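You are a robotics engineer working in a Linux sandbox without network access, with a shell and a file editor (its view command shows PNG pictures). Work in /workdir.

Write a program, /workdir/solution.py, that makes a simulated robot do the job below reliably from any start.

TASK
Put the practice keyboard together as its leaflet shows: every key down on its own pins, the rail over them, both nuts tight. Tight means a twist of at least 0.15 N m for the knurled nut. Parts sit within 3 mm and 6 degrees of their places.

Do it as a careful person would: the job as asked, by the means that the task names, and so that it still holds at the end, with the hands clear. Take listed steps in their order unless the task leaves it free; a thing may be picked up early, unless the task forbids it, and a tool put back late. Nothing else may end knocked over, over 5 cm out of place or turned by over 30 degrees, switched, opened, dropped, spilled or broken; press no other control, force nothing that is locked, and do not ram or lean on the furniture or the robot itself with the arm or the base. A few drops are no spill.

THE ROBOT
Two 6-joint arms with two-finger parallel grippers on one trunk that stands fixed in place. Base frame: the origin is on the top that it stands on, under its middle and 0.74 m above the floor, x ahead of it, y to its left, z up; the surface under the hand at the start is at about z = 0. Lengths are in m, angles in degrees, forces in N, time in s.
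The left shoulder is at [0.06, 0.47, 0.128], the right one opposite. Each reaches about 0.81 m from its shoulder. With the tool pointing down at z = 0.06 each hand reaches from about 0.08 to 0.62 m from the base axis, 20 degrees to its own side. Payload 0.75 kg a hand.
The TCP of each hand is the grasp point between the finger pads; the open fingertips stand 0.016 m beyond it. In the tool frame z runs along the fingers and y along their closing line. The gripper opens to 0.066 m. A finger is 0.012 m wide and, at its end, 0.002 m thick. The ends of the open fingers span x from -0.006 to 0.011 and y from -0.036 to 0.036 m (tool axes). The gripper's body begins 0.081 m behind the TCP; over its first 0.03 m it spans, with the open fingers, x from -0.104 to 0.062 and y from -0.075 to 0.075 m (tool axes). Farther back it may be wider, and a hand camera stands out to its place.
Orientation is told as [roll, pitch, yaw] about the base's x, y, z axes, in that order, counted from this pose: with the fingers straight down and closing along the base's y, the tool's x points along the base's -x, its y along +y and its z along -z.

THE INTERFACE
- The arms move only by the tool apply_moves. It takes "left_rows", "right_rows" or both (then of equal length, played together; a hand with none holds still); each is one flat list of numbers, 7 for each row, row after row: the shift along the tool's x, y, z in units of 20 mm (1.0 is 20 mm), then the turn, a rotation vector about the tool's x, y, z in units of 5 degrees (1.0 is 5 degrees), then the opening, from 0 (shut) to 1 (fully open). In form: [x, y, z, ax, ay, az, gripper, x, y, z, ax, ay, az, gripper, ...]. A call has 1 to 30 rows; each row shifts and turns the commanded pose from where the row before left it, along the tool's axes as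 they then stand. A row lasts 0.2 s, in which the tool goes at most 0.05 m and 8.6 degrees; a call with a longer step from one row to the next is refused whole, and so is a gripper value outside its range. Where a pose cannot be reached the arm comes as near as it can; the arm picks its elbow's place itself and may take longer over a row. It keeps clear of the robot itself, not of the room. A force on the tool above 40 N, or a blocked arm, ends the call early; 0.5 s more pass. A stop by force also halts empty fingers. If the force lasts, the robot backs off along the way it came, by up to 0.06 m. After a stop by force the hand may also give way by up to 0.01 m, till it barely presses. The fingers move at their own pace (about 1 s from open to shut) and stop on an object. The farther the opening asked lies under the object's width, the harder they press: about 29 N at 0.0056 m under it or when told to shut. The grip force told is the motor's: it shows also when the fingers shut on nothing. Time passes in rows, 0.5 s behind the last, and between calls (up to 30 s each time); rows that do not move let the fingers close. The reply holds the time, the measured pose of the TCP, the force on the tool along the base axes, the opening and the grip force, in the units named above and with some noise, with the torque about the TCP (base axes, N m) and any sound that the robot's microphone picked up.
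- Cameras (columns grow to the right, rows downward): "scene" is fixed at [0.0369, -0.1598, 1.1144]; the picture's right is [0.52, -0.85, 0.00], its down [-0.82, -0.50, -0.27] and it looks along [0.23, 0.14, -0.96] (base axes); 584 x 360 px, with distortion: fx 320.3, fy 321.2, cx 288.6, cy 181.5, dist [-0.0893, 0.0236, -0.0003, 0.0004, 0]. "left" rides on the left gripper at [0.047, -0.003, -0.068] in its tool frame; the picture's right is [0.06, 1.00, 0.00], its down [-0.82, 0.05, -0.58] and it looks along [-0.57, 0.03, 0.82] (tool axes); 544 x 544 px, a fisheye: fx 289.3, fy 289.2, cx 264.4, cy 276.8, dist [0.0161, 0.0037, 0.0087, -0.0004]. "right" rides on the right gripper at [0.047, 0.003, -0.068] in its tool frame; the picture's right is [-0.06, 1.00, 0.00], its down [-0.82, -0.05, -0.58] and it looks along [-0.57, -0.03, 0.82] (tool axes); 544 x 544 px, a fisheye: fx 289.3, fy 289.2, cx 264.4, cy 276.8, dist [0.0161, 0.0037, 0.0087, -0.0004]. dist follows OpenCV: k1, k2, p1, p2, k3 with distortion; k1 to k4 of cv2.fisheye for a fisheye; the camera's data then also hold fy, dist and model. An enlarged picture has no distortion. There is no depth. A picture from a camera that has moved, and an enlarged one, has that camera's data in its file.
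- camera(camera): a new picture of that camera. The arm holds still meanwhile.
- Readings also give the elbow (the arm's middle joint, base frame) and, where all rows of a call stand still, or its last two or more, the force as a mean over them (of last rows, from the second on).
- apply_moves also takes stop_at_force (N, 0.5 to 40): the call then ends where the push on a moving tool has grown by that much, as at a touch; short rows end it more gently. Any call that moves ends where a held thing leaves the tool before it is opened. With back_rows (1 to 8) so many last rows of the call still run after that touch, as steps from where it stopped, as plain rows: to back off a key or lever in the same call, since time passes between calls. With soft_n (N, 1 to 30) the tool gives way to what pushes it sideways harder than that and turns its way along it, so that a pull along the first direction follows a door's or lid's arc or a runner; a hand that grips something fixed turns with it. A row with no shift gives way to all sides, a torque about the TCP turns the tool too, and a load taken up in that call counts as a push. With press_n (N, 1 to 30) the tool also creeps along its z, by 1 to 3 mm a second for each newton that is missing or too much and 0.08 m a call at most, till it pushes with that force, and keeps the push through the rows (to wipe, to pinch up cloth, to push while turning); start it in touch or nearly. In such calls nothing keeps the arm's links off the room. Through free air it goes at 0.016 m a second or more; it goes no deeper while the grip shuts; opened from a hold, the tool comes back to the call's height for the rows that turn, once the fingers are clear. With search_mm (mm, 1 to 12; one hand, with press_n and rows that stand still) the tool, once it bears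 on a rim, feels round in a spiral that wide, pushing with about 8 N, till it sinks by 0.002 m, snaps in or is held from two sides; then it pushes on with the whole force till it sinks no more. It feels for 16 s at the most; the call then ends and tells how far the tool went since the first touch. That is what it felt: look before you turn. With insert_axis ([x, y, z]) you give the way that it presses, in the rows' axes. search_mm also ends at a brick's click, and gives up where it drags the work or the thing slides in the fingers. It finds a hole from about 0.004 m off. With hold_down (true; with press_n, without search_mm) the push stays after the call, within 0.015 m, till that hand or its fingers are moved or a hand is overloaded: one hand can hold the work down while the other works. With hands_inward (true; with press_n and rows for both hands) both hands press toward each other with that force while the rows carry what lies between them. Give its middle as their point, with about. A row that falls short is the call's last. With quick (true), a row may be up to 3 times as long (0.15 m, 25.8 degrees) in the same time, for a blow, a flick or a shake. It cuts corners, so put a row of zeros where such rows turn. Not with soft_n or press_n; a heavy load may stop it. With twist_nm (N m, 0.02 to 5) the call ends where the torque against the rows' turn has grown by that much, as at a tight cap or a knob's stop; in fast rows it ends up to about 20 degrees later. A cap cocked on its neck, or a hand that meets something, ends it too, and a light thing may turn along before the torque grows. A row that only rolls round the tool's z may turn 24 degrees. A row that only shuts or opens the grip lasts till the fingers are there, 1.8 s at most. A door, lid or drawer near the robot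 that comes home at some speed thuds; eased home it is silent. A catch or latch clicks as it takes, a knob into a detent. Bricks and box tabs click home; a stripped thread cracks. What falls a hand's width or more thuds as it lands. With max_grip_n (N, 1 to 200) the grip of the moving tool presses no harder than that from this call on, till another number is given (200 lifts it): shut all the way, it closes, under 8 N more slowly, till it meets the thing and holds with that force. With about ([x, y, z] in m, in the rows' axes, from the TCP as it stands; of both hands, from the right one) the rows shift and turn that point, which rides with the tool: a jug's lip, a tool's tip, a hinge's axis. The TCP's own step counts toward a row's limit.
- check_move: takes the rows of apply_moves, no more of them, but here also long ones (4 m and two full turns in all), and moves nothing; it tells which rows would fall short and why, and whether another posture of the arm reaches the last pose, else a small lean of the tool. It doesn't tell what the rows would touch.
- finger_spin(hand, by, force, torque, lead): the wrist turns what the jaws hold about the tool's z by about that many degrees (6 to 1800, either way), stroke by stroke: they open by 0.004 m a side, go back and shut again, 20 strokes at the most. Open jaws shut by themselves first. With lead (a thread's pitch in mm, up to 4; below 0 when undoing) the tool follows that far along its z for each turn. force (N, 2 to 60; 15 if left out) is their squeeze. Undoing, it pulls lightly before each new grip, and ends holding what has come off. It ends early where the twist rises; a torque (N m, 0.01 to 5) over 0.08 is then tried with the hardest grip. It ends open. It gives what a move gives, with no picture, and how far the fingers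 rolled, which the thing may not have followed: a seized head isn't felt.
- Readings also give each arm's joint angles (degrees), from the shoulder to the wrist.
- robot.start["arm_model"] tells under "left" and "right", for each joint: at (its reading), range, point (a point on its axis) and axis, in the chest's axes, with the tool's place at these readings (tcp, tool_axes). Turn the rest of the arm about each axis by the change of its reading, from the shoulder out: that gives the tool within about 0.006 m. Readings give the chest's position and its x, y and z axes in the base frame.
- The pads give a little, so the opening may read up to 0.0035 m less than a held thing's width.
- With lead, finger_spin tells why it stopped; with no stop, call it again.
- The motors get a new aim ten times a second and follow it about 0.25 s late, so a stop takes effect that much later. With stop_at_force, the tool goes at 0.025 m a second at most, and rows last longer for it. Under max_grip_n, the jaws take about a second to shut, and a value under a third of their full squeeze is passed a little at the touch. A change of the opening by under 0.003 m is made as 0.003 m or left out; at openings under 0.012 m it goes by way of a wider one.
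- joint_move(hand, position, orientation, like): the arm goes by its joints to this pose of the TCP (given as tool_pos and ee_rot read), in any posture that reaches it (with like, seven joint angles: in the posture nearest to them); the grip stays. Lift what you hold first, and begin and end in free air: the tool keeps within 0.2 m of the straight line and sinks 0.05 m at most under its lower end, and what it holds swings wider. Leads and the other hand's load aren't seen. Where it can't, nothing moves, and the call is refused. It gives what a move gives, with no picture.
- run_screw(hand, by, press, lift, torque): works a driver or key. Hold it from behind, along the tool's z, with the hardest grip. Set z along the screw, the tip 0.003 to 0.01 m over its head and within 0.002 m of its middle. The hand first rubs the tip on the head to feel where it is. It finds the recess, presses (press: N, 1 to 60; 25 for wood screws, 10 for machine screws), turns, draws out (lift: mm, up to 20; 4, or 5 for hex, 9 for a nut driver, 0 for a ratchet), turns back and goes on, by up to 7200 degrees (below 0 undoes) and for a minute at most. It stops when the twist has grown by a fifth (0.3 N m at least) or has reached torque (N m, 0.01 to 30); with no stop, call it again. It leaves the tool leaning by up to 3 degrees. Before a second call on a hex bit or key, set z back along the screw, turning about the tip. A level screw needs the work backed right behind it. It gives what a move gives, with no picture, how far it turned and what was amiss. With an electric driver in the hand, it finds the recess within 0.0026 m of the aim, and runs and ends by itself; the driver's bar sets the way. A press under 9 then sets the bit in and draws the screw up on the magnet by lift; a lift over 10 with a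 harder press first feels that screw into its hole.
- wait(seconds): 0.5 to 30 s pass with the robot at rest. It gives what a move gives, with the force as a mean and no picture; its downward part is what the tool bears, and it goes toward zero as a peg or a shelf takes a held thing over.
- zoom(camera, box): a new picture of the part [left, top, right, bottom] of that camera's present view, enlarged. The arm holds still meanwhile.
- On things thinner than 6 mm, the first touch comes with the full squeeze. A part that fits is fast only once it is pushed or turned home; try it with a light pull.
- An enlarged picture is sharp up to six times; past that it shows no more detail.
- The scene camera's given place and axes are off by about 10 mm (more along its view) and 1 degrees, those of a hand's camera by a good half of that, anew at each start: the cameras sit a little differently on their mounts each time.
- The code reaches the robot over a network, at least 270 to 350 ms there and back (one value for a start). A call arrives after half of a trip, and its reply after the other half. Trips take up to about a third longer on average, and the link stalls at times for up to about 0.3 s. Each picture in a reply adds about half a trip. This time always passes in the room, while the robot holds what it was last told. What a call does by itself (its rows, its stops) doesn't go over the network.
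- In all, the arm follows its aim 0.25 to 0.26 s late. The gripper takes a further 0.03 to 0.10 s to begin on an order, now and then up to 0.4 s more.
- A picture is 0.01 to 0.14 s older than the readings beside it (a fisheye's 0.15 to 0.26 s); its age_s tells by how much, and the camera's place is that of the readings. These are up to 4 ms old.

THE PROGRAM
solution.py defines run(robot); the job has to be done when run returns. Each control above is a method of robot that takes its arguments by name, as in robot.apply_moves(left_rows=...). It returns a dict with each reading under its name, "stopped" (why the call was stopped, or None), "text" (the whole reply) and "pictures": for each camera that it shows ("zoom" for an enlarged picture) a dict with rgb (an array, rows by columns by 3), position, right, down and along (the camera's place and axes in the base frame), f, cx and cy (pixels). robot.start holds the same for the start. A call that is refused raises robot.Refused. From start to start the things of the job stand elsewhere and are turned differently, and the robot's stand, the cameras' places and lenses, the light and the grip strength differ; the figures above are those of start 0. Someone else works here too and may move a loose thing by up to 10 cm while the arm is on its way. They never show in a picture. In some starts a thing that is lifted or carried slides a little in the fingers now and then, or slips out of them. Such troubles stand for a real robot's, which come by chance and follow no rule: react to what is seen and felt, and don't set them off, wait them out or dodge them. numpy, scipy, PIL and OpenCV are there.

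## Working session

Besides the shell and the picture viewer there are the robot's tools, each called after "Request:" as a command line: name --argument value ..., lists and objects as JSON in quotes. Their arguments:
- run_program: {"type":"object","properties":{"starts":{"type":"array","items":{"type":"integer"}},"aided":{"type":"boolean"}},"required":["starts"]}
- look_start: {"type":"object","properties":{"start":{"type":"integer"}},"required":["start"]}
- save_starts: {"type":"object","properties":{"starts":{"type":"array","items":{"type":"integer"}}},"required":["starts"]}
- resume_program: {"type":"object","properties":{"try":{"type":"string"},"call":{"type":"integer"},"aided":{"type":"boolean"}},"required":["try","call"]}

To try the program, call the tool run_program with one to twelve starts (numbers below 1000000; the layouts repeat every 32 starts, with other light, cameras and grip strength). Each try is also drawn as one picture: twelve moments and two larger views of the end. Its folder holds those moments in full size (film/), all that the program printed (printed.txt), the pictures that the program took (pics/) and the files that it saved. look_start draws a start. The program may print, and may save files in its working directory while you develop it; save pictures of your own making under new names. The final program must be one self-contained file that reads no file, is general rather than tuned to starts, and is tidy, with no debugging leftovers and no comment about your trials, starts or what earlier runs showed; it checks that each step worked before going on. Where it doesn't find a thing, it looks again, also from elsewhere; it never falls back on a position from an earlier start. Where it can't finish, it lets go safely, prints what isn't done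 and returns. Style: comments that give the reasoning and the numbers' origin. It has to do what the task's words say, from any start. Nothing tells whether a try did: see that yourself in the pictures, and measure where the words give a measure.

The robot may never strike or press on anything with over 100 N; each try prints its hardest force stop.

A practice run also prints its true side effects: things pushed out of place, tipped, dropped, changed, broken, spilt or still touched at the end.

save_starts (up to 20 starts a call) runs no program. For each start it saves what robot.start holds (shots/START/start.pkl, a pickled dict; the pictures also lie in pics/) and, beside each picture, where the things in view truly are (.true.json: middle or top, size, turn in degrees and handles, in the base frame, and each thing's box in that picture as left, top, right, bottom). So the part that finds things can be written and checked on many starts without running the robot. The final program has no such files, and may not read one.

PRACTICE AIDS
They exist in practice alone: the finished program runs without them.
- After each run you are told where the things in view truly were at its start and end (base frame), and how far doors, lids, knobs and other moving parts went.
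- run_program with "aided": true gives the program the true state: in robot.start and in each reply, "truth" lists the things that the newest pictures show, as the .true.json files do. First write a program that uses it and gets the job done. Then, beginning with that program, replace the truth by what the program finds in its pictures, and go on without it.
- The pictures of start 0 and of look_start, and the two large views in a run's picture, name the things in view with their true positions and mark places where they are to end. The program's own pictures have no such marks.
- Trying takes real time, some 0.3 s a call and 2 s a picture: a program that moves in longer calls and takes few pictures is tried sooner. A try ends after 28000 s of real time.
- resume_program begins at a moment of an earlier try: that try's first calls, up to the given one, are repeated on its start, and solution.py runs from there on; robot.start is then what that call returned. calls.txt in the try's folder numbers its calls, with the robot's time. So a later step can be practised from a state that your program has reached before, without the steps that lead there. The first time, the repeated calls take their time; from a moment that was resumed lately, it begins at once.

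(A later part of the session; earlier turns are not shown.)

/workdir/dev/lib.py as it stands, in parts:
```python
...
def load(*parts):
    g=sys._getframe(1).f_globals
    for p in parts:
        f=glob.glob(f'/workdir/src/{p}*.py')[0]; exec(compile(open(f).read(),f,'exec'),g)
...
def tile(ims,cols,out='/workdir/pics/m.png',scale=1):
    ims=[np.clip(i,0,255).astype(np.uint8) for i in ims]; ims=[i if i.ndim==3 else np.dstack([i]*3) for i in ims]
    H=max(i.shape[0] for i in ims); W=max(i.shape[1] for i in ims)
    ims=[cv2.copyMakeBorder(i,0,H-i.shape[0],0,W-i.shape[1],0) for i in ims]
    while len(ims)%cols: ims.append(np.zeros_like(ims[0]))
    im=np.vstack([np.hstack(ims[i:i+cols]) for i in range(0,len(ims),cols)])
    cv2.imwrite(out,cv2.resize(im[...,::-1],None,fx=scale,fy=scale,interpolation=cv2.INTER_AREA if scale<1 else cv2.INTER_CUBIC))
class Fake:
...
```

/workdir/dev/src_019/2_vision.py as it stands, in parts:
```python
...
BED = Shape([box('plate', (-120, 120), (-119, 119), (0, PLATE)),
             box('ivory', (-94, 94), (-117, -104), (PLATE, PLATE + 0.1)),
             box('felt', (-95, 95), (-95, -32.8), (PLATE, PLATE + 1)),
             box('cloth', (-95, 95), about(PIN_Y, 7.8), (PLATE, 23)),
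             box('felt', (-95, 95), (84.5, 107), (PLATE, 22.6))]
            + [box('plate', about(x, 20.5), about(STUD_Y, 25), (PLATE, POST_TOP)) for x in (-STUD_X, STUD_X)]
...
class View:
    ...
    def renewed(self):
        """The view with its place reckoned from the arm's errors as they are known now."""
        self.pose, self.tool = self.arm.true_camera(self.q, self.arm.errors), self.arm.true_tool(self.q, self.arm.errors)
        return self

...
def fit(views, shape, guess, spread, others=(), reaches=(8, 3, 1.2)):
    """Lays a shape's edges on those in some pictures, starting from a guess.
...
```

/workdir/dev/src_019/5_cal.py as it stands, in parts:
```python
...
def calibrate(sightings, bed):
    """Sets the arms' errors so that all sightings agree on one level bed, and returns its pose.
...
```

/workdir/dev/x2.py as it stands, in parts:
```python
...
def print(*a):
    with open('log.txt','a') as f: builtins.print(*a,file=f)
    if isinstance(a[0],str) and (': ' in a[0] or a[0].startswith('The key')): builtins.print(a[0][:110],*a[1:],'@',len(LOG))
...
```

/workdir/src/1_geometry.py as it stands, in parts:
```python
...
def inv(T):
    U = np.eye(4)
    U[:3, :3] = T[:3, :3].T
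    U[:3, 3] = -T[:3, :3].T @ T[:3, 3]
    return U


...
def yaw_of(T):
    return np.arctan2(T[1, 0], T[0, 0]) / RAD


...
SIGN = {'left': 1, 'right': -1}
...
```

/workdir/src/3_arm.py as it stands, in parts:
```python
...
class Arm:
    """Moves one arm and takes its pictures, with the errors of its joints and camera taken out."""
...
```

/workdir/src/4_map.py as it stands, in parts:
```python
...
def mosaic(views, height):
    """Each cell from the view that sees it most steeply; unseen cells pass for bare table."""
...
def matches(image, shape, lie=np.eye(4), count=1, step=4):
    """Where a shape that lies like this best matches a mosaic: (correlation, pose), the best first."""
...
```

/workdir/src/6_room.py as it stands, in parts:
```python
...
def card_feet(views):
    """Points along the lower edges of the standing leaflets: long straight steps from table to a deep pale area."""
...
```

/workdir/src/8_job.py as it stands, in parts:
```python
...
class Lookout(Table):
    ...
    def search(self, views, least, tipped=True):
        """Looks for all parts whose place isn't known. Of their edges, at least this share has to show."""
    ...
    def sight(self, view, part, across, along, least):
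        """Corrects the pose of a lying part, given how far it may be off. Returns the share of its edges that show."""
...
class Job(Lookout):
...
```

```bash
cd /workdir; sed -n 262,322p src/8_job.py; echo ------; cat dev/x2.py; echo -----; cat dev/x4.py; echo ----; cat dev/mk.sh; echo; cat dev/lib.py; cat dev/show.py
```

```text
        if pose is None:
            lie = part.shape.lie(grasp.lie)
            places = ranked((cost + np.linalg.norm((T - table.bed)[:2, 3]) / 100 + table.effort(arm, part, T @ lie, grasp), T @ lie)
                            for cost, T in table.free_places(part))
            if not places:
                raise Trouble('there is no room to lay it down')
            pose = places[0][1]
        self.carry(shift(z=25) @ pose)
        self.look()
        arm.go(pose @ inv(self.pose), 7)
        self.release(5)
        part.pose = part.at_rest()

    def hand_over(self, pose, second):
        """Has the other hand take the part in the air with a second grasp, and go on with it."""
        table, part, giver, taker = self.table, self.part, self.arm, self.table.other(self.arm)
        self.carry(pose)
        self.look()
        taker.opening = second.width + 4 * GAP
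        table.travel(taker, part.pose @ second.pose @ shift(z=-70))
        for back, spread in ((30, 6), (0, 2)):
            view = taker.look()
            T, quality, _ = fit([view], part.shape, part.pose, (spread, spread, 2, 1, 1, 1),
                                table.scene(part) + [(fingers(giver.width), giver.tool)], (8, 3, 1.2))
            print('  taker', view.n, '%.2f' % quality, gap(part.pose, T))  # DBG
            view.log['fits'].append((part.kind, T))  # DBG
            if quality < 0.3:
                raise Trouble('the other hand does not see it')
            part.pose = T
            taker.go(T @ second.pose @ shift(z=-back), 10)
        taken = Hold(table, taker, part, second)
        try:
            taken.close()
        except Trouble:
            taker.grip(second.width + 4 * GAP)
            taker.go(taker.tool @ shift(z=-70))
            raise
        self.arm, self.grasp, self.pose = taker, second, taken.pose
        giver.grip(giver.width + 4 * GAP)
        giver.go(giver.tool @ shift(z=-70), 15)
        table.park(giver)
        self.look()

    def above(self, height, x=0., y=0.):
        """The tool's pose that has the part so high over its aim on the bed."""
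        return self.bed @ shift(x, y, height) @ self.aim @ inv(self.pose)

    def place(self):
        return (inv(self.bed) @ self.arm.tool @ self.pose)[:3, 3] - self.aim[:3, 3]

    def fit_on(self, seat):
        """Lowers the part over its pins or studs, steering by pictures that show both it and the bed."""
        table, arm, part, above = self.table, self.arm, self.part, self.above
        key = part.kind in KEYS
        entry = (PIN_TOP if key else STUD_TOP) - seat[2, 3]
        # Below the first height, and within that tilt, the part is surely on. It is let go at the second height.
        # The F and the high C slide down the last stretch by themselves, as the fingers don't fit beside them.
        deep, tilt, lowest = {'rail': (11, 3, 0), 'nut': (10.5, 15, 5), 'green': (15, 3, 9),
                              'pink': (15, 3, 9)}.get(part.kind, (15, 3, 1))
        # A sharp's front pin is kept out of the way, by tipping its front up, until the balance pin is in.
        self.bed, self.aim = table.bed, seat @ turn('x', 2 * (part.kind == 'sharp'))
------


import pickle,builtins,traceback,time
np.set_printoptions(precision=2,suppress=True,linewidth=200)
LOG=[]; TRUTH=[]; TAG=['']
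def _look(self):
    r=self.robot.camera(camera=self.side); p=r['pictures'][self.side]; v=self.view(p)
    LOG.append(dict(tag=TAG[0],side=self.side,q=v.q,pic={k:x for k,x in p.items() if k!='rgb'},width=self.width,errors=self.errors.copy(),fits=[],truth=r.get('truth'),t=self.reply.get('t'),jpg=cv2.imencode('.jpg',np.ascontiguousarray(p['rgb'])[...,::-1],[cv2.IMWRITE_JPEG_QUALITY,95,cv2.IMWRITE_JPEG_SAMPLING_FACTOR,cv2.IMWRITE_JPEG_SAMPLING_FACTOR_444])[1]))
    v.n=len(LOG)-1; v.log=LOG[-1]; TRUTH.append(r.get('truth') or []); return v
Arm.look=_look
def print(*a):
    with open('log.txt','a') as f: builtins.print(*a,file=f)
    if isinstance(a[0],str) and (': ' in a[0] or a[0].startswith('The key')): builtins.print(a[0][:110],*a[1:],'@',len(LOG))
def gs(g):
    R=Rotation.from_matrix((turn('y',g.lie)@g.pose@turn('y',180))[:3,:3]).as_euler('ZYX',degrees=True); return '%d/%d/%d/%d'%(g.y,*R.round())
def named(truth,part): return [k for k in truth or [] if k['name'].split()[0]==part.kind or part.kind in('rail','nut') and part.kind in k['name']]
def tr(arm,part):
    K=named(arm.reply.get('truth'),part) or named(TRUTH[-1] if TRUTH else [],part)
    if not K: return ''
    k=min(K,key=lambda k:np.linalg.norm(1000*np.array(k['centre'])-arm.tool[:3,3])); return (k['centre'],k['tilt'],k['yaw'])
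def err(part):
    c=moved(part.pose,part.shape.bounds.mean(0)); K=[k for t in TRUTH[-20:] for k in named(t,part)] or [k for t in TRUTH for k in named(t,part)]
    return 'err %.0f'%min((np.linalg.norm(1000*np.array(k['centre'])-c) for k in K),default=-1)
_install=Job.install
def install(self,kind,seats):
    TAG[0]=kind; self.save(); return _install(self,kind,seats)
Job.install=install
def save(self):
    STATES.append(dict(n=len(LOG),t=max(a.reply['t'] for a in self.arms),bed=self.bed,feet=self.feet,parts=[(p.kind,p.pose,p.seat) for p in self.parts],arms=[(a.errors,a.lag.copy(),a.picture_shift) for a in self.arms]))
Job.save=save; STATES=[]
_recover=Job.recover
def recover(self): self.save(); return _recover(self)
Job.recover=recover
CALLS=[]
_play=Arm.play
def play(self,commands,**o):
    c0=self.command.copy(); ok=False
    try: _play(self,commands,**o); ok=True
    finally:
        r=self.reply; CALLS.append((self.side,len(LOG),r['t'],np.array([c0,*commands],np.float32),self.q.copy(),self.lag.copy(),r[self.side+'_force'],r[self.side+'_ft_torque'],self.width,self.opening))
        if not ok and 'torque grew' not in r['text']: print('    TEXT',r['text'][:400].replace('\n',' | '),self.q-commands[-1])
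Arm.play=play
_run=run
def run(robot):
    try: _run(robot)
    except SystemError: pass
    except Exception: builtins.print(traceback.format_exc()[-900:])
    finally: pickle.dump(LOG[:150],open('log.pkl','wb')); pickle.dump(LOG[150:],open('log2.pkl','wb')); pickle.dump(CALLS,open('calls.pkl','wb')); pickle.dump(STATES,open('states.pkl','wb')); builtins.print('cpu %.0f'%time.process_time())
-----
# drop on the bed at one stage, take pictures, stop
class Done(Trouble): pass
PLAN={96:0,97:2,98:15,99:4,100:6,101:7,102:9,103:11,104:13,105:14,124:15,107:15,108:5}
_carry=Hold.carry
def carry(self,pose):
    job=self.table; k=sum(p.seat is not None for p in job.parts)
    if k>=K and self.aim is not None:
        drop(self,pose)
        if k<12:
            for p in job.loose():
                if p.kind in KEYS and p is not self.part and (t:=[t for t in job.takes(p) if t[1] is self.arm and t[0]<1]):
                    h=job.hold=Hold(job,self.arm,p,t[0][2]); h.pick(); drop(h,pose); break
        raise SystemError("done")
    _carry(self,pose)
def drop(h,pose):
    job,arm=h.table,h.arm; rng=np.random.default_rng(len(LOG)); print('DROP',h.part.kind,len(LOG))
    d=arm.tool[:3,3]-(pose@inv(h.pose))[:3,3]; d[2]=0; d*=rng.uniform(0,70)/np.linalg.norm(d)
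    _carry(h,shift(*d)@pose@turn('z',rng.uniform(-25,25))); arm.grip(arm.width+5); arm.grip(0)
    TAG[0]='review '+h.part.kind; job.recover(); job.review(job.bed[:3,3],5); job.save()
Hold.carry=carry
_run2=run
def run(robot):
    global K
    K=PLAN.get(START(robot),0); builtins.print('K',K); _run2(robot)
def START(robot):
    b=[k for k in robot.start['truth'] if k['name']=='key bed']
    return min(PLAN,key=lambda s:np.linalg.norm(np.subtract(b[0]['centre'][:2]+[b[0]['yaw']/100],BEDS[s%32]))) if b else 0
BEDS= [[0.305, -0.025, -0.99], [0.243, -0.01, -1.79], [0.317, -0.204, -0.89], [0.325, -0.03, -0.91], [0.313, -0.02, -0.92], [0.287, -0.08, 0.05], [0.302, -0.147, -0.86], [0.326, -0.105, 0.01], [0.317, -0.027, -0.97], [0.309, -0.037, -0.9], [0.272, -0.031, -1.77], [0.3, -0.233, -0.03], [0.32, -0.12, -0.83], [0.321, -0.022, -0.88], [0.329, -0.027, -0.92], [0.252, -0.223, 0.81], [0.366, -0.223, -0.89], [0.302, -0.015, -0.94], [0.286, -0.122, -0.89], [0.241, -0.122, -0.82], [0.321, -0.021, -0.94], [0.327, -0.063, -0.91], [0.327, -0.065, -0.84], [0.298, -0.128, -0.99], [0.34, -0.215, -0.94], [0.291, -0.027, -0.8], [0.316, -0.079, -0.93], [0.317, -0.231, -0.9], [0.323, -0.017, -0.08], [0.247, -0.041, 0.89], [0.335, -0.224, -0.89], [0.236, -0.108, -0.88]]
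_fit_on=Hold.fit_on
def fit_on(self,seat): _fit_on(self,seat@turn('z',(-1)**K*1.4*(K>=9 and self.part.kind in('green','pink'))))
Hold.fit_on=fit_on
----
#!/bin/bash
# usage: dev/mk.sh part-files... < extra
cd /workdir
( for f in "$@"; do cat src/$f*.py; done; cat ) > solution.py

import glob,pickle,numpy as np,cv2,sys,json,time
def load(*parts):
    g=sys._getframe(1).f_globals
    for p in parts:
        f=glob.glob(f'/workdir/src/{p}*.py')[0]; exec(compile(open(f).read(),f,'exec'),g)
np.set_printoptions(precision=2,suppress=True,linewidth=200)
def tile(ims,cols,out='/workdir/pics/m.png',scale=1):
    ims=[np.clip(i,0,255).astype(np.uint8) for i in ims]; ims=[i if i.ndim==3 else np.dstack([i]*3) for i in ims]
    H=max(i.shape[0] for i in ims); W=max(i.shape[1] for i in ims)
    ims=[cv2.copyMakeBorder(i,0,H-i.shape[0],0,W-i.shape[1],0) for i in ims]
    while len(ims)%cols: ims.append(np.zeros_like(ims[0]))
    im=np.vstack([np.hstack(ims[i:i+cols]) for i in range(0,len(ims),cols)])
    cv2.imwrite(out,cv2.resize(im[...,::-1],None,fx=scale,fy=scale,interpolation=cv2.INTER_AREA if scale<1 else cv2.INTER_CUBIC))
class Fake:
    def __init__(s,n): s.start=pickle.load(open(f'/workdir/shots/{n%32}/start.pkl','rb'))
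def overlay(g,view,shape,T,others=(),scale=1.5,reach=1.2):
    im=cv2.resize(view.rgb,None,fx=scale,fy=scale,interpolation=cv2.INTER_CUBIC).clip(0,255).astype(np.uint8)
    e=g['find_edges'](view,shape,T,list(others),reach)
    if e is None: return im
    P,u,n,sc,off,score=e; w=(score*np.exp(-0.5*(off/np.hypot(0.24*sc,0.6)[:,None])**2)).sum(1)
    for p,k in zip(u,w): cv2.circle(im,tuple(map(int,(p+0.5)*scale)),1,(0,255,255) if k>0.3 else (255,0,255),-1)
    return im
def views(g,path,final=True):
    st=int(path.split('start')[1].split('/')[0]); log=sum((pickle.load(open(f,'rb')) for f in sorted(glob.glob(path+'/log*.pkl'))),[]); out=[]
    A={s:g['Arm'](Fake(st),s) for s in ('left','right')}
    log=[l for l in log if 'pic' in l]
    files=[f for f in sorted(glob.glob(path+'/pics/*.png'),key=lambda f:int(f.split('/')[-1].split('_')[0])) if '/000_' not in f and 'scene' not in f]
    for l,f in zip(log,files):
        if 'rgb' not in l['pic']: l['pic']['rgb']=cv2.imread(f)[...,::-1]
    for l in log:
        if 'rgb' not in l['pic']: l['pic']['rgb']=cv2.imdecode(l['jpg'],1)[...,::-1]
    for s,a in A.items():
        L=[l for l in log if l['side']==s]
        if L: a.errors=L[-1]['errors']
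    for l in log:
        a=A[l['side']]; e=a.errors if final else l['errors']
        a.width=l['width']; v=g['View'](l['pic'],a,l['q']); v.pose,v.tool=a.true_camera(l['q'],e),a.true_tool(l['q'],e); v.tag=l['tag']; v.n=len(out); v.log=l; out.append(v)
    return A,out
def refine(g,make,p0,step,cases,spread=(2,3,3,2,1,1),rounds=3):
    """joint fit of shape parameters and poses; cases = [[view,T,others]]"""
    p=np.array(p0,float); fit,fe,moved,nudge=g['fit'],g['find_edges'],g['moved'],g['nudge']
    for r in range(rounds):
        sh=make(p); Hs=np.diag(1/np.square(np.array(step,float)*6)); b=np.zeros(len(p)); Q=[]
        alt=[make(p+d) for d in np.eye(len(p))*1e-3]
        for c in cases:
            v,T,oth=c; T,q,_=fit(v,sh,T,spread,oth,(3,1.5,1.2)); c[1]=T; Q.append(q)
            e=fe(v,sh,T,oth,2.5 if r==0 else 1.5)
            if e is None: continue
            P,u,n,sc,off,score=e
            idx=[np.flatnonzero((sh.points==x).all(1))[0] for x in P]
            ac=lambda U,X:((v.project(moved(U,X))-u)*n).sum(1)
            J=np.stack([ac(T@nudge(d),P)/0.02 for d in 0.02*np.eye(6)],1)
            K=np.stack([ac(T,a.points[idx])/1e-3 if len(a.points)==len(sh.points) else 0*sc for a in alt],1)
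            sg=np.hypot((1.5 if r==0 else 0.7 if r<rounds-1 else 0.4)*sc,0.6); vote=score*np.exp(-0.5*(off/sg[:,None])**2); f=vote.sum(1); w=f/(f+.15)/np.hypot(0.25*sc,0.6)**2/6; m=(vote*off).sum(1)/(f+1e-9)
            A=J.T@(J*w[:,None])+np.diag(1/np.square(np.array(spread,float))); B=J.T@(K*w[:,None])
            Hs+=K.T@(K*w[:,None])-B.T@np.linalg.solve(A,B); b+=K.T@(w*m)-B.T@np.linalg.solve(A,J.T@(w*m))
        p+=np.linalg.solve(Hs,b); print('q %.2f'%np.mean(Q),p)
    print('sd',np.sqrt(np.diag(np.linalg.inv(Hs)))); return p
def true_pose(g,k):
    n=k['name'].split()[0]; c=np.array(k['centre'])*1000; T=g['flat'](c[0],c[1],k['yaw'])
    if n in g['NOTES']: return n,T@g['shift'](g['PIN_X'][n]-g['HEAD_X'][n],6)
    if n=='sharp': return n,T@g['shift'](0,-20)
    if n=='knurled': return 'nut',T
    if 'bed' in k['name']: return 'bed',T
    if 'rail' in k['name']: return 'rail',T@g['turn']('z',90)
    return None,T
import sys; sys.path.insert(0,'dev')
from lib import *
load(1,2,3,4,5,6,7)
run=glob.glob(f'runs/{sys.argv[1]}')[0]; cols=int(sys.argv[2]); sc=float(sys.argv[3])
A,V=views(globals(),run,final=False); ims=[]
for n in map(int,sys.argv[4:]):
    v=V[n]; im=cv2.resize(v.rgb,None,fx=sc,fy=sc,interpolation=cv2.INTER_CUBIC).clip(0,255).astype(np.uint8)
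    F=[(BED if k=='bed' else SHAPES[k],T) for k,T in v.log['fits']]
    for i,(sh,T) in enumerate(F):
        e=find_edges(v,sh,T,[f for f in F if f[0] is not sh],1.2)
        if e is None: continue
        P,u,nn,s,off,score=e; w=(score*np.exp(-0.5*(off/np.hypot(0.24*s,0.6)[:,None])**2)).sum(1)
        for p,k in zip(u,w): cv2.circle(im,tuple(map(int,(p+0.5)*sc)),1,(0,255,255) if k>0.3 else (255,0,255),-1)
    cv2.putText(im,f'{n} {v.tag} {v.arm.side}',(3,16),0,0.6,(255,255,0),2); ims.append(im)
tile(ims,cols)
```

```bash
cd /workdir; ls runs/023_start99; tail -25 runs/023_start99/log.txt | cut -c1-200; tail -8 runs/023_start99/calls.txt | cut -c1-250; cat runs/023_start99/printed.txt | tail -10 | cut -c1-250
```

```text
calls.txt
film
film.png
log.txt
pics
printed.txt
solution.py
cal 18 [0.44 0.31 0.39 0.17 0.16 0.05] [325.38 -29.78] -90.88283834786851
73 199.8 s camera
74 207.4 s apply_moves
75 208.5 s apply_moves
76 208.8 s camera
77 215.1 s apply_moves
78 215.5 s camera
79 219.8 s apply_moves
80 220.1 s camera
K 4
```

```bash
cd /workdir; ls runs/023_start99/pics | head -8; ls runs/023_start99/pics | wc -l; cat runs/023_start99/pics/$(ls runs/023_start99/pics | grep json | sed -n 5p); cat dev/mock.py | head -60; free -m
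```

```text
000_left.json
000_left.png
000_right.json
000_right.png
000_scene.json
000_scene.png
004_left.json
004_left.png
78
{"position": [0.2561, 0.5588, 0.3028], "right": [-0.0604, 0.9982, -0.0077], "down": [0.9014, 0.0578, 0.4292], "along": [0.4288, 0.019, -0.9032], "f": 289.3, "cx": 264.4, "cy": 276.8, "fy": 289.2, "dist": [0.0161, 0.0037, 0.0087, -0.0004], "model": "fisheye", "age_s": 0.174}# kinematic stand-in for the robot, only to catch code errors: python3 dev/mock.py LAYOUT [carry:roll ...] [from=N]
import sys,os; sys.path.insert(0,'/workdir/dev')
from lib import *
from lay import layout
exec(compile(open('/workdir/solution.py').read(),'solution.py','exec'))
N=int(sys.argv[1]); DROP=dict(tuple(map(int,a.split(':'))) for a in sys.argv[2:] if ':' in a); FROM=max([int(a[5:]) for a in sys.argv if a.startswith('from=')]+[0])
os.makedirs(f'/tmp/mock{N}',exist_ok=True); os.chdir(f'/tmp/mock{N}'); open('log.txt','w')
class Mock:
    class Refused(Exception): pass
    def __init__(s):
        s.start=Fake(N).start; s.t=0; s.T={}; s.w={}; s.held={}; s.carries=0; s.turned={}; s.cache={}
        for side in SIGN:
            a=Arm(s,side); s.T[side]=forward(side,a.q); s.w[side]=66; s.cache[side]=a.picture_shift
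        import lib
        L=[list(lib.true_pose(globals(),k)) for k in layout(N)]; s.things=[l for l in L if l[0]]
        s.bed=[T for k,T in s.things if k=='bed'][0]
        if sum(k=='nut' for k,_ in s.things)<2: s.things.append(['nut',flat(560,-450,0)])
        for kind,seats in STEPS[:FROM]:
            th=[t for t in s.things if t[0]==kind and t[1][2,3]<5][0]; th[1]=s.bed@seats[0]
        s.card=(Shape([box('ivory',(0,400),(-210,210),(0,0.5))],step=500),flat(max(515,s.bed[0,3]+170),s.bed[1,3],0))
    def reply(s,stop=None,tq=None):
        r=dict(t=round(s.t,1),stopped=stop,text='')
        for side in SIGN:
            T=s.T[side]; r[side+'_tool_pos']=list(T[:3,3]/1000); r[side+'_ee_rot']=list(Rotation.from_matrix((T@turn('y',180))[:3,:3]).as_euler('xyz',degrees=True))
            r[side+'_opening']=s.w[side]/1000; r[side+'_force']=[0,0,0]; r[side+'_ft_torque']=[0,0,tq or 0]; r[side+'_joint angles']=[0]*7
        return r
    def joint_move(s,hand,position,orientation,like): return s.reply()
    def on_stud(s,th): return th[0]=='nut' and min(np.hypot(*(moved(s.bed,[x,STUD_Y,0])-th[1][:3,3])[:2]) for x in (-108,108))<4 and th[1][2,3]<67.5
    def apply_moves(s,twist_nm=None,**kw):
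        (key,rows),=kw.items(); side=key[:-5]; rows=np.reshape(rows,(-1,7)); assert len(rows)<=30; s.t+=0.9; tq=0
        for r in rows:
            assert np.linalg.norm(r[:3])<=2.5 and (np.linalg.norm(r[3:6])*5<=8.6 or abs(r[:5]).max()<1e-6 and abs(r[5])*5<=24) and 0<=r[6]<=1,r
            s.t+=0.2; s.T[side]=T=s.T[side]@nudge(np.r_[r[:3]*20,r[3:6]*5]); want=66*r[6]
            if side in s.held and want>s.w[side]:
                th,_=s.held.pop(side)
                if not any(h[0] is th for h in s.held.values()): s.land(th)
            if side in s.held:
                th,rel=s.held[side]
                if s.on_stud(th):
                    s.turned[id(th)]=s.turned.get(id(th),0)+r[5]*5
                    if s.turned[id(th)]>2160:
                        tq=0.33
                        if twist_nm: return s.reply('twist',tq)
                else: th[1]=T@rel
                if s.carries in DROP and T[2,3]>110:
                    roll=DROP.pop(s.carries); sh=SHAPES[th[0]]; s.held.pop(side); s.w[side]=0; rng=np.random.default_rng(0)
                    for i in range(2000):
                        U=flat(*th[1][:2,3]+rng.normal(0,10+i/10,2),yaw_of(th[1])+rng.normal(0,20))@sh.lie(roll)
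                        if min((BED if k=='bed' else SHAPES[k]).distance(moved(inv(V)@U,sh.points[::5])).min() for k,V in s.things if V is not th[1])>10: break
                    th[1]=U; return s.reply('the held thing left the tool')
            elif want<1:
                s.w[side]=0
                for th in s.things:
                    if th[0]!='bed':
                        line=moved(inv(th[1])@T,[(0,y,12) for y in np.arange(-20,20,0.2)]); inside=SHAPES[th[0]].distance(line)==0
                        if inside.any(): s.w[side]=min(inside.sum()*0.2-0.8,23.5); s.held[side]=th,inv(T)@th[1]; s.carries+=1
            else: s.w[side]=want
        return s.reply(None,tq)
    def land(s,th):
        for kind,seats in STEPS:
               total        used        free      shared  buff/cache   available
Mem:            3984         365        3460          13         392        3619
Swap:              0           0           0
```

```bash
cd /workdir; cat > dev/r99.py <<'E'
import sys; sys.path.insert(0,'dev')
from lib import *
load(1,2,3,4,5,6,7,8)
import resource
run='runs/023_start99'
A={s:Arm(Fake(99),s) for s in SIGN}
V=[]
for f in sorted(glob.glob(run+'/pics/*.png')):
    if '000_' in f: continue
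    p=json.load(open(f[:-3]+'json')); p['rgb']=cv2.imread(f)[...,::-1]; side=f.split('_')[-1][:-4]
    V.append(A[side].view(p))
print(len(V))
S,C=V[:18],V[18:]
bed=matches(mosaic(S,15),BED)[0][1]; sight=[]
for view in C:
    view.renewed()
    rough = sum(seen[0].arm is view.arm for seen in sight) < 3 and matches(mosaic([view], 15), BED)
    guess = rough[0][1] if rough and rough[0][0] > 0.6 else bed
    T,q,H=fit([view],BED,guess,(20,20,20,5,5,5),(),(20,10,5,2.5,1.2))
    if q>.35: sight.append((view,inv(view.pose)@T,H)); bed=calibrate(sight,bed)
print(bed[:2,3],yaw_of(bed),time.process_time(),flush=True)
S=[v.renewed() for v in S]
m=mosaic(S,0); print(np.isnan(m).sum(), m.min(),flush=True)
feet=card_feet(S); print(len(feet),time.process_time(),flush=True)
def err(p): return ''
class R: start=Fake(99).start
job=Job(R); job.arms=list(A.values()); job.bed=bed; job.feet=feet
job.search(S,0.4,tipped=False)
print(time.process_time(),resource.getrusage(0).ru_maxrss)
E
timeout 300 python3 dev/r99.py 2>&1 | tail -25
```

```text
36
[326.61 -28.81] -90.82278664603942 27.585640681
0 0.0
140 32.635362291
  found blue 2.64 0.94 [ 336.7  -188.64   -2.18] -87 0 
  found yellow 2.39 0.89 [291.6  283.68  -1.06] -90 0 
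  found purple 2.36 0.93 [ 316.37 -386.98   -2.03] -92 0 
  found teal 2.28 0.64 [347.56 152.92  -0.74] -94 0 
  found red 2.28 0.76 [ 310.23 -278.59   -1.37] -86 0 
  found green 2.26 0.90 [ 343.46 -432.93   -2.4 ] -85 0 
  found pink 2.26 0.93 [327.17 232.46  -1.21] -91 0 
  found orange 2.17 0.84 [318.07 430.41  -1.08] -78 0 
  found sharp 1.34 0.87 [290.86 345.34  -1.34] -84 0 
  found sharp 1.30 0.67 [ 326.03 -240.04   -2.25] -90 0 
  found sharp 1.14 0.65 [325.02 193.44  -0.79] -90 0 
  found sharp 1.12 0.61 [ 399.42 -341.04   -0.02] 86 0 
  found sharp 0.95 0.60 [ 340.96 -487.35   -2.32] -91 0 
  found rail 1.38 0.99 [501.3  354.46  -0.65] 11 0 
  found nut 1.59 0.98 [ 471.19 -281.69   -3.27] 0 0 
  found nut 1.38 0.90 [ 588.56 -281.61   -0.61] 0 0 
69.453111485 828532
```

```bash
cd /workdir; grep -n -A22 "DROP" runs/023_start101/log.txt | cut -c1-420 | head -50; echo; echo ==== 98; grep -n -B12 -A6 "blocked" runs/023_start98/log.txt | cut -c1-420 | head -50
```

```text
136:DROP pink 88
137-  review pink 0.11 [ 2.41  1.65 -2.31  0.54 -0.53  1.47]
138-  bed 88 ['0.65'] [ 0.33 -0.03 -0.84 -0.33 -0.04 -0.11]
139-  found pink 1.70 0.53 [263.79 131.5    2.26] -71 270 err 95
140-  bed 91 ['0.74'] [-0.23 -0.51 -0.61 -0.34  0.14  0.16]
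141-  sight 94 0.82 [-0.92 -0.48 -1.36 -0.26 -0.11 -0.16] 
142-  sight 95 0.75 [-0.15 -0.51  0.19 -0.09 -0.04 -0.06] 
143-  down 0.4 1.3 -0.5
144-  width 9.9 10
145-  held 96 0.87 1 [-0.3   0.17  0.18 -0.01 -0.14 -0.19]
146:DROP sharp 97
147-    TEXT t: 788.3 | left_tool_pos: [0.3441, -0.0256, 0.1265] | left_ee_rot: [2.8, 1.6, 95.7] | left_force: [-6.3, 9.0, -1.5] | left_ft_torque: [-0.13, -0.13, 0.0] | left_opening: 0.0099 | left_grasp_force: 30.6 | left_joint angles: [59.0, 54.8, 0.0, 20.9, 3.3, 104.0, 155.4] | left_elbow: [0.204, 0.2301, 0.2521] | right_tool_pos: [0.2712, -0.4661, 0.2013] | right_ee_rot: [4.0, 1.8, -2.7] | right_force: [1.6, 0.2, 
148-pink: the arm did not follow
149-    TEXT t: 792.4 | left_tool_pos: [0.3439, -0.0251, 0.1291] | left_ee_rot: [2.9, 1.3, 95.6] | left_force: [-0.5, 0.6, 0.1] | left_ft_torque: [-0.04, -0.03, -0.01] | left_opening: 0.0099 | left_grasp_force: 30.6 | left_joint angles: [59.1, 56.0, 0.0, 18.2, 3.3, 105.8, 155.5] | left_elbow: [0.2049, 0.2282, 0.2471] | right_tool_pos: [0.2711, -0.4662, 0.2014] | right_ee_rot: [4.0, 1.8, -2.7] | right_force: [0.3, 0.0
150-pink: the arm did not follow
151-    TEXT t: 796.4 | left_tool_pos: [0.342, -0.0219, 0.1325] | left_ee_rot: [3.1, 0.7, 95.5] | left_force: [-2.8, 5.1, -1.4] | left_ft_torque: [-0.18, -0.05, -0.02] | left_opening: 0.0099 | left_grasp_force: 31.3 | left_joint angles: [59.1, 55.9, 0.0, 17.7, 3.3, 107.1, 155.5] | left_elbow: [0.2049, 0.2282, 0.2471] | right_tool_pos: [0.2711, -0.4662, 0.2014] | right_ee_rot: [4.0, 1.8, -2.7] | right_force: [0.1, -0.
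152-pink: the arm did not follow
153-  held 97 0.86 1 [-0.08  0.09 -0.21  0.04  0.05 -0.19]
154-  review pink 0.00 [ 0.    0.02 -0.   -0.    0.   -0.  ]
155-  review sharp 0.82 [ 1.41  0.75 -2.12 -0.27  0.02  0.42]
156-  review sharp 0.80 [-0.01 -0.19 -1.8  -0.82 -0.33 -0.1 ]
157-  review rail 0.93 [-1.13  1.2  -1.68 -0.45 -0.34 -0.47]
158-  bed 98 ['0.60'] [ 1.89  0.52 -0.66 -0.34 -0.43  0.02]
159-  found pink 1.06 0.59 [469.51 694.99   4.1 ] -178 180 err 747
160-FREE rail left 0 0 0.0 False
161-  sight 119 0.93 [-0.69 -0.91  1.36  0.29  0.33  0.23] 
162-  sight 120 0.93 [ 0.3  -0.15  0.72 -0.13 -0.    0.05] 
163-  down 0.4 0.7 -0.4
164-  width 21.0 22
165-  held 121 1.00 1 [-0.24  0.   -0.11  0.06  0.   -0.01]
166-  held 122 1.00 1 [-0.03 -0.01  0.12 -0.05  0.   -0.04]
167-FREE sharp left 0 -20 0.0 False
168-  sight 123 0.75 [-0.36  0.78 -0.03  0.46  0.23  0.12] 

==== 98
306-  bed 161 ['0.53'] [-0.    0.58 -1.48 -0.31 -0.05 -0.04]
307-  settled [-0.61  0.09 18.38] ([0.345, -0.094, 0.085], 1, 58.0)
308-  pushed [-2.4   2.97 12.47]
309-  held 162 0.78 7 [  4.71  -0.19   4.62   0.05 -32.03   0.02]
310-  bed 162 ['0.32', '0.47'] [-4.14  0.48 -1.4  -0.23 -0.39 -1.48]
311-  off [  7.91  -7.19  10.2   15.49 -28.74  47.07] [-0.4, 5.7, -1.6] ([0.338, -0.085, 0.077], 33, 107.0)
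312-  RETRY False
313-  held 163 0.97 1 [ 0.02 -0.06  0.18  0.06 -0.11 -0.  ]
314-  bed 163 ['0.63'] [-0.11 -0.06 -1.12 -0.3  -0.3   0.02]
315-  settled [ 0.67 -0.51 20.33] ([0.348, -0.092, 0.088], 2, 55.0)
316-  pushed [ 0.02 -0.54  6.57]
317-    TEXT t: 1306.8 | left_tool_pos: [0.2776, 0.462, 0.1995] | left_ee_rot: [-4.7, -1.8, 1.9] | left_force: [0.8, 1.5, 0.5] | left_ft_torque: [0.01, 0.02, 0.02] | left_opening: 0.0325 | left_grasp_force: 0.0 | left_joint angles: [-2.2, -28.0, 0.0, 122.3, 4.7, 84.0, -0.8] | left_elbow: [-0.028, 0.467, 0.421] | right_tool_pos: [0.3518, -0.0933, 0.0841] | right_ee_rot: [-35.3, -9.3, 108.8] | right_force: [-2.1, 1.0, 
318:nut: stopped in row 20 (right hand): the arm was blocked (hand on something outside); the commanded pose is now the measured one
319-    TEXT t: 1314.6 | left_tool_pos: [0.2776, 0.462, 0.1995] | left_ee_rot: [-4.7, -1.8, 1.9] | left_force: [0.3, -0.4, -0.6] | left_ft_torque: [0.01, -0.02, -0.02] | left_opening: 0.0325 | left_grasp_force: 0.0 | left_joint angles: [-2.2, -28.0, 0.0, 122.3, 4.7, 84.0, -0.8] | left_elbow: [-0.028, 0.467, 0.421] | right_tool_pos: [0.3159, -0.1132, 0.1293] | right_ee_rot: [-23.1, -11.4, 93.2] | right_force: [0.2, -0
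320-nut: stopped in row 5 (right hand): the held thing left the tool; the commanded pose is now the measured one
321-  review nut 0.01 [-4.12  1.58 -1.43  0.03 -0.14  0.  ]
322-  bed 166 ['0.03', '0.18', '0.50'] [-13.08 -28.05  -1.75  -0.04   0.62  -4.6 ]
323-nut right 0/-120/0/0 goal t 1358.0
324-  sight 167 0.99 [ 1.45  1.49  0.03 -0.02 -0.06  0.  ] 
```

```bash
cd /workdir; grep -n -B6 -A60 -m1 "TEXT" runs/023_start104/log.txt | cut -c1-260
```

```text
144-pink right -18/90/0/0 goal t 627.4
145-  sight 93 1.00 [-0.44  0.9  -0.49 -0.1   0.01  0.39] 0.91
146-  sight 94 1.00 [ 0.14 -0.21 -0.19 -0.01  0.02  0.02] 0.92
147-  down -0.3 0.5 0.7
148-  width 21.6 22.4
149-  held 95 0.99 1 [ 0.19  0.25  0.41  0.33  0.06 -0.03]
150:    TEXT t: 689.7 | left_tool_pos: [0.2729, 0.4594, 0.2004] | left_ee_rot: [-5.7, 1.7, 0.1] | left_force: [-1.4, -0.4, -0.5] | left_ft_torque: [-0.01, -0.02, -0.03] | left_opening: 0.0328 | left_grasp_force: 0.0 | left_joint angles: [-2.4, -26.4, 0.0, 121.
151-pink: stopped in row 6 (right hand): the held thing left the tool; the commanded pose is now the measured one
152-  review pink 0.08 [-0.4  -0.85 -0.51  0.07 -0.09 -0.17]
153-  bed 96 ['0.66'] [ 1.02  1.   -1.73  0.07 -0.46 -0.38]
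154-  found pink 2.29 1.00 [163.37  18.4   17.45] -23 180 err 8
155-FREE pink left 180 15 0.0 True
156-  sight 99 1.00 [ 0.25  1.74  0.46 -0.12 -0.01  0.02] 0.70
157-  sight 100 0.99 [ 0.16  0.68 -0.46 -0.11  0.01 -0.04] 0.70
158-  down -0.4 -1.4 0.3
159-  width 21.3 22.4
160-  held 101 0.85 1 [ 0.1  -0.72  0.19 -1.01  0.01 -0.29]
161-  held 102 0.24 7 [ 0.13 -0.   -0.08  0.    0.   -0.3 ]
162-  taker 103 0.60 [ 0.12 -0.77 -1.46  0.06  0.03  0.22]
163-  taker 104 0.72 [-0.87 -1.09 -0.4  -0.13 -0.07 -0.  ]
164-  down 0.4 1.9 -0.7
165-  width 17.4 18
166-  held 105 0.57 3 [-0.11 -0.23  0.09  0.08  0.    0.11]
167-  held 106 0.95 1 [-0.26  0.3  -0.18 -0.01 -0.01 -0.41]
168-FREE pink right 90 30 10.0 True
169-  sight 107 0.65 [ 0.08 -0.4  -1.13  0.66 -0.    0.18] 0.70
170-  sight 108 0.74 [ 0.15 -0.14  0.22 -0.1   0.01 -0.05] 0.70
171-  down 1.5 -1.1 -1.0
172-  width 17.4 18
173-  held 109 0.87 1 [ 6.39 -0.03  0.01 -0.32  0.11  3.94]
174-  held 110 0.86 1 [ 0.67 -0.26  0.15  0.04  0.02  0.7 ]
175-  taker 111 0.18 [-1.17  2.89 -2.53 -0.02 -0.09 -2.33]
176-pink: the other hand does not see it
177-  held 112 0.91 1 [ 0.51  0.46 -0.17  0.12  0.01  0.07]
178-  review pink 0.54 [ 0.7   0.07 -2.24  0.64  2.25  0.56]
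179-  review sharp 0.73 [ 0.2   0.39 -2.44 -0.64 -0.37  0.17]
180-  bed 113 ['0.52'] [-0.47 -1.49 -0.5  -0.45  0.    0.34]
181-FREE pink right 90 30 0.0 True
182-  sight 116 0.70 [-0.54 -0.26  0.72  0.09 -2.25 -0.41] 0.70
183-  sight 117 0.82 [-0.17 -0.31  0.58 -0.39 -0.01 -0.01] 0.70
184-  down 0.9 -0.1 -0.6
185-  width 17.4 18
186-  held 118 0.87 1 [ 5.48 -0.92 -0.1  -0.16  0.08  3.67]
187-  held 119 0.85 3 [ 0.54 -0.76  0.16  0.04  0.01  0.65]
188-  taker 120 0.17 [-1.44  2.67  0.59  0.1  -0.09 -2.14]
189-pink: the other hand does not see it
190-  held 121 0.90 1 [-0.   -0.61 -0.08  0.23 -0.01  0.46]
191-  review pink 0.75 [ 0.32  0.71 -1.46  0.55 -2.02  0.22]
192-  bed 122 ['0.67'] [ 0.98  0.84 -1.62 -0.42 -0.34 -0.13]
193-FREE pink left 90 30 0.0 True
194-  sight 125 0.79 [-0.49 -0.3  -1.15  0.35  2.02 -0.18] 0.70
195-  sight 126 0.83 [ 0.3   0.12  0.22 -0.09  0.02  0.08] 0.70
196-  down -0.3 1.1 0.8
197-  width 17.2 18
198-  held 127 0.88 1 [ 3.75 -1.13 -0.8   0.65  0.    2.74]
199-  held 128 0.43 7 [ 0.33 -0.13  0.07  0.3   0.01  1.08]
200-  taker 129 0.51 [-4.2   2.55  3.14 -0.97 -0.34 -4.23]
201-  taker 130 0.61 [-0.52 -0.3  -2.56  0.67 -0.02 -0.15]
202-  down 0.6 0.3 -0.0
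203-  width 21.3 22.4
204-  held 131 0.29 7 [ 0.11  1.99 -0.65  0.22  0.03  0.55]
205-  held 132 0.77 3 [-0.07 -1.21 -0.06  0.18 -0.01 -0.01]
206-pink right -18/90/0/0 goal t 1013.7
207-  sight 133 0.79 [-0.03 -1.12 -0.26  0.33  0.01 -0.3 ] 0.19
208-  sight 134 0.77 [ 0.35  1.38 -0.8   0.13  0.01 -0.04] 0.21
209-  down 0.0 0.0 -0.7
210-  width 21.3 22.4
```

```bash
cd /workdir; cat > dev/v1.py <<'E'
import sys; sys.path.insert(0,'dev')
from lib import *
ims=[]
for r in ['022_start96','023_start97','023_start100','023_start101','023_start103','023_start105','023_start108','023_start98']:
    log=sum((pickle.load(open(f,'rb')) for f in sorted(glob.glob(f'runs/{r}/log*.pkl'))),[])
    idx=[i for i,l in enumerate(log) if l['tag'].startswith('review')]
    print(r,idx)
    if not idx: continue
    groups=[];
    for i in idx:
        if groups and log[i]['tag']==log[groups[-1][-1]]['tag'] and i-groups[-1][-1]==1 and len(groups[-1])<6: groups[-1].append(i)
        else: groups.append([i])
    for g in groups:
        if len(g)<6: continue
        l=log[g[3]]; im=cv2.imdecode(l['jpg'],1)[...,::-1].copy() if 'jpg' in l else l['pic']['rgb'].copy()
        cv2.putText(im,f"{r[-3:]} {g[3]} {l['tag']}",(3,18),0,0.7,(255,255,0),2); ims.append(im[:480,30:510])
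print(len(ims)); tile(ims[:12],4)
E
python3 dev/v1.py
```

```text
022_start96 [43, 44, 45, 46, 47, 48, 49, 50, 51, 52, 53, 54, 55, 56, 57]
023_start97 [53, 54, 55, 56, 57, 58, 59, 60, 61, 62, 63, 64, 65, 66, 67]
023_start100 [90, 91, 92, 93, 94, 95, 96, 97, 98, 99, 100, 101, 102, 103, 104]
023_start101 [88, 89, 90, 91, 92, 93, 94, 95, 96, 97, 98, 99, 100, 101, 102, 103, 104, 105, 106, 107, 108, 109, 110, 111, 112, 113, 114, 115, 116, 117, 118, 119, 120, 121, 122, 123, 124, 125, 126, 127, 128, 129, 130, 131, 132, 133, 134, 135, 136, 137, 138, 139, 140, 141, 142, 143, 144, 145, 146, 147, 148, 149, 150, 151, 152, 153, 154, 155, 156, 157, 158, 159, 160, 161, 162, 163, 164, 165, 166, 167, 168, 169, 170]
023_start103 [145, 146, 147, 148, 149, 150]
023_start105 [170, 171, 172, 173, 174, 175]
023_start108 [91, 92, 93, 94, 95, 96, 97, 98, 99, 100, 101, 102, 103, 104, 105]
023_start98 [204, 205, 206, 207, 208, 209]
24
```

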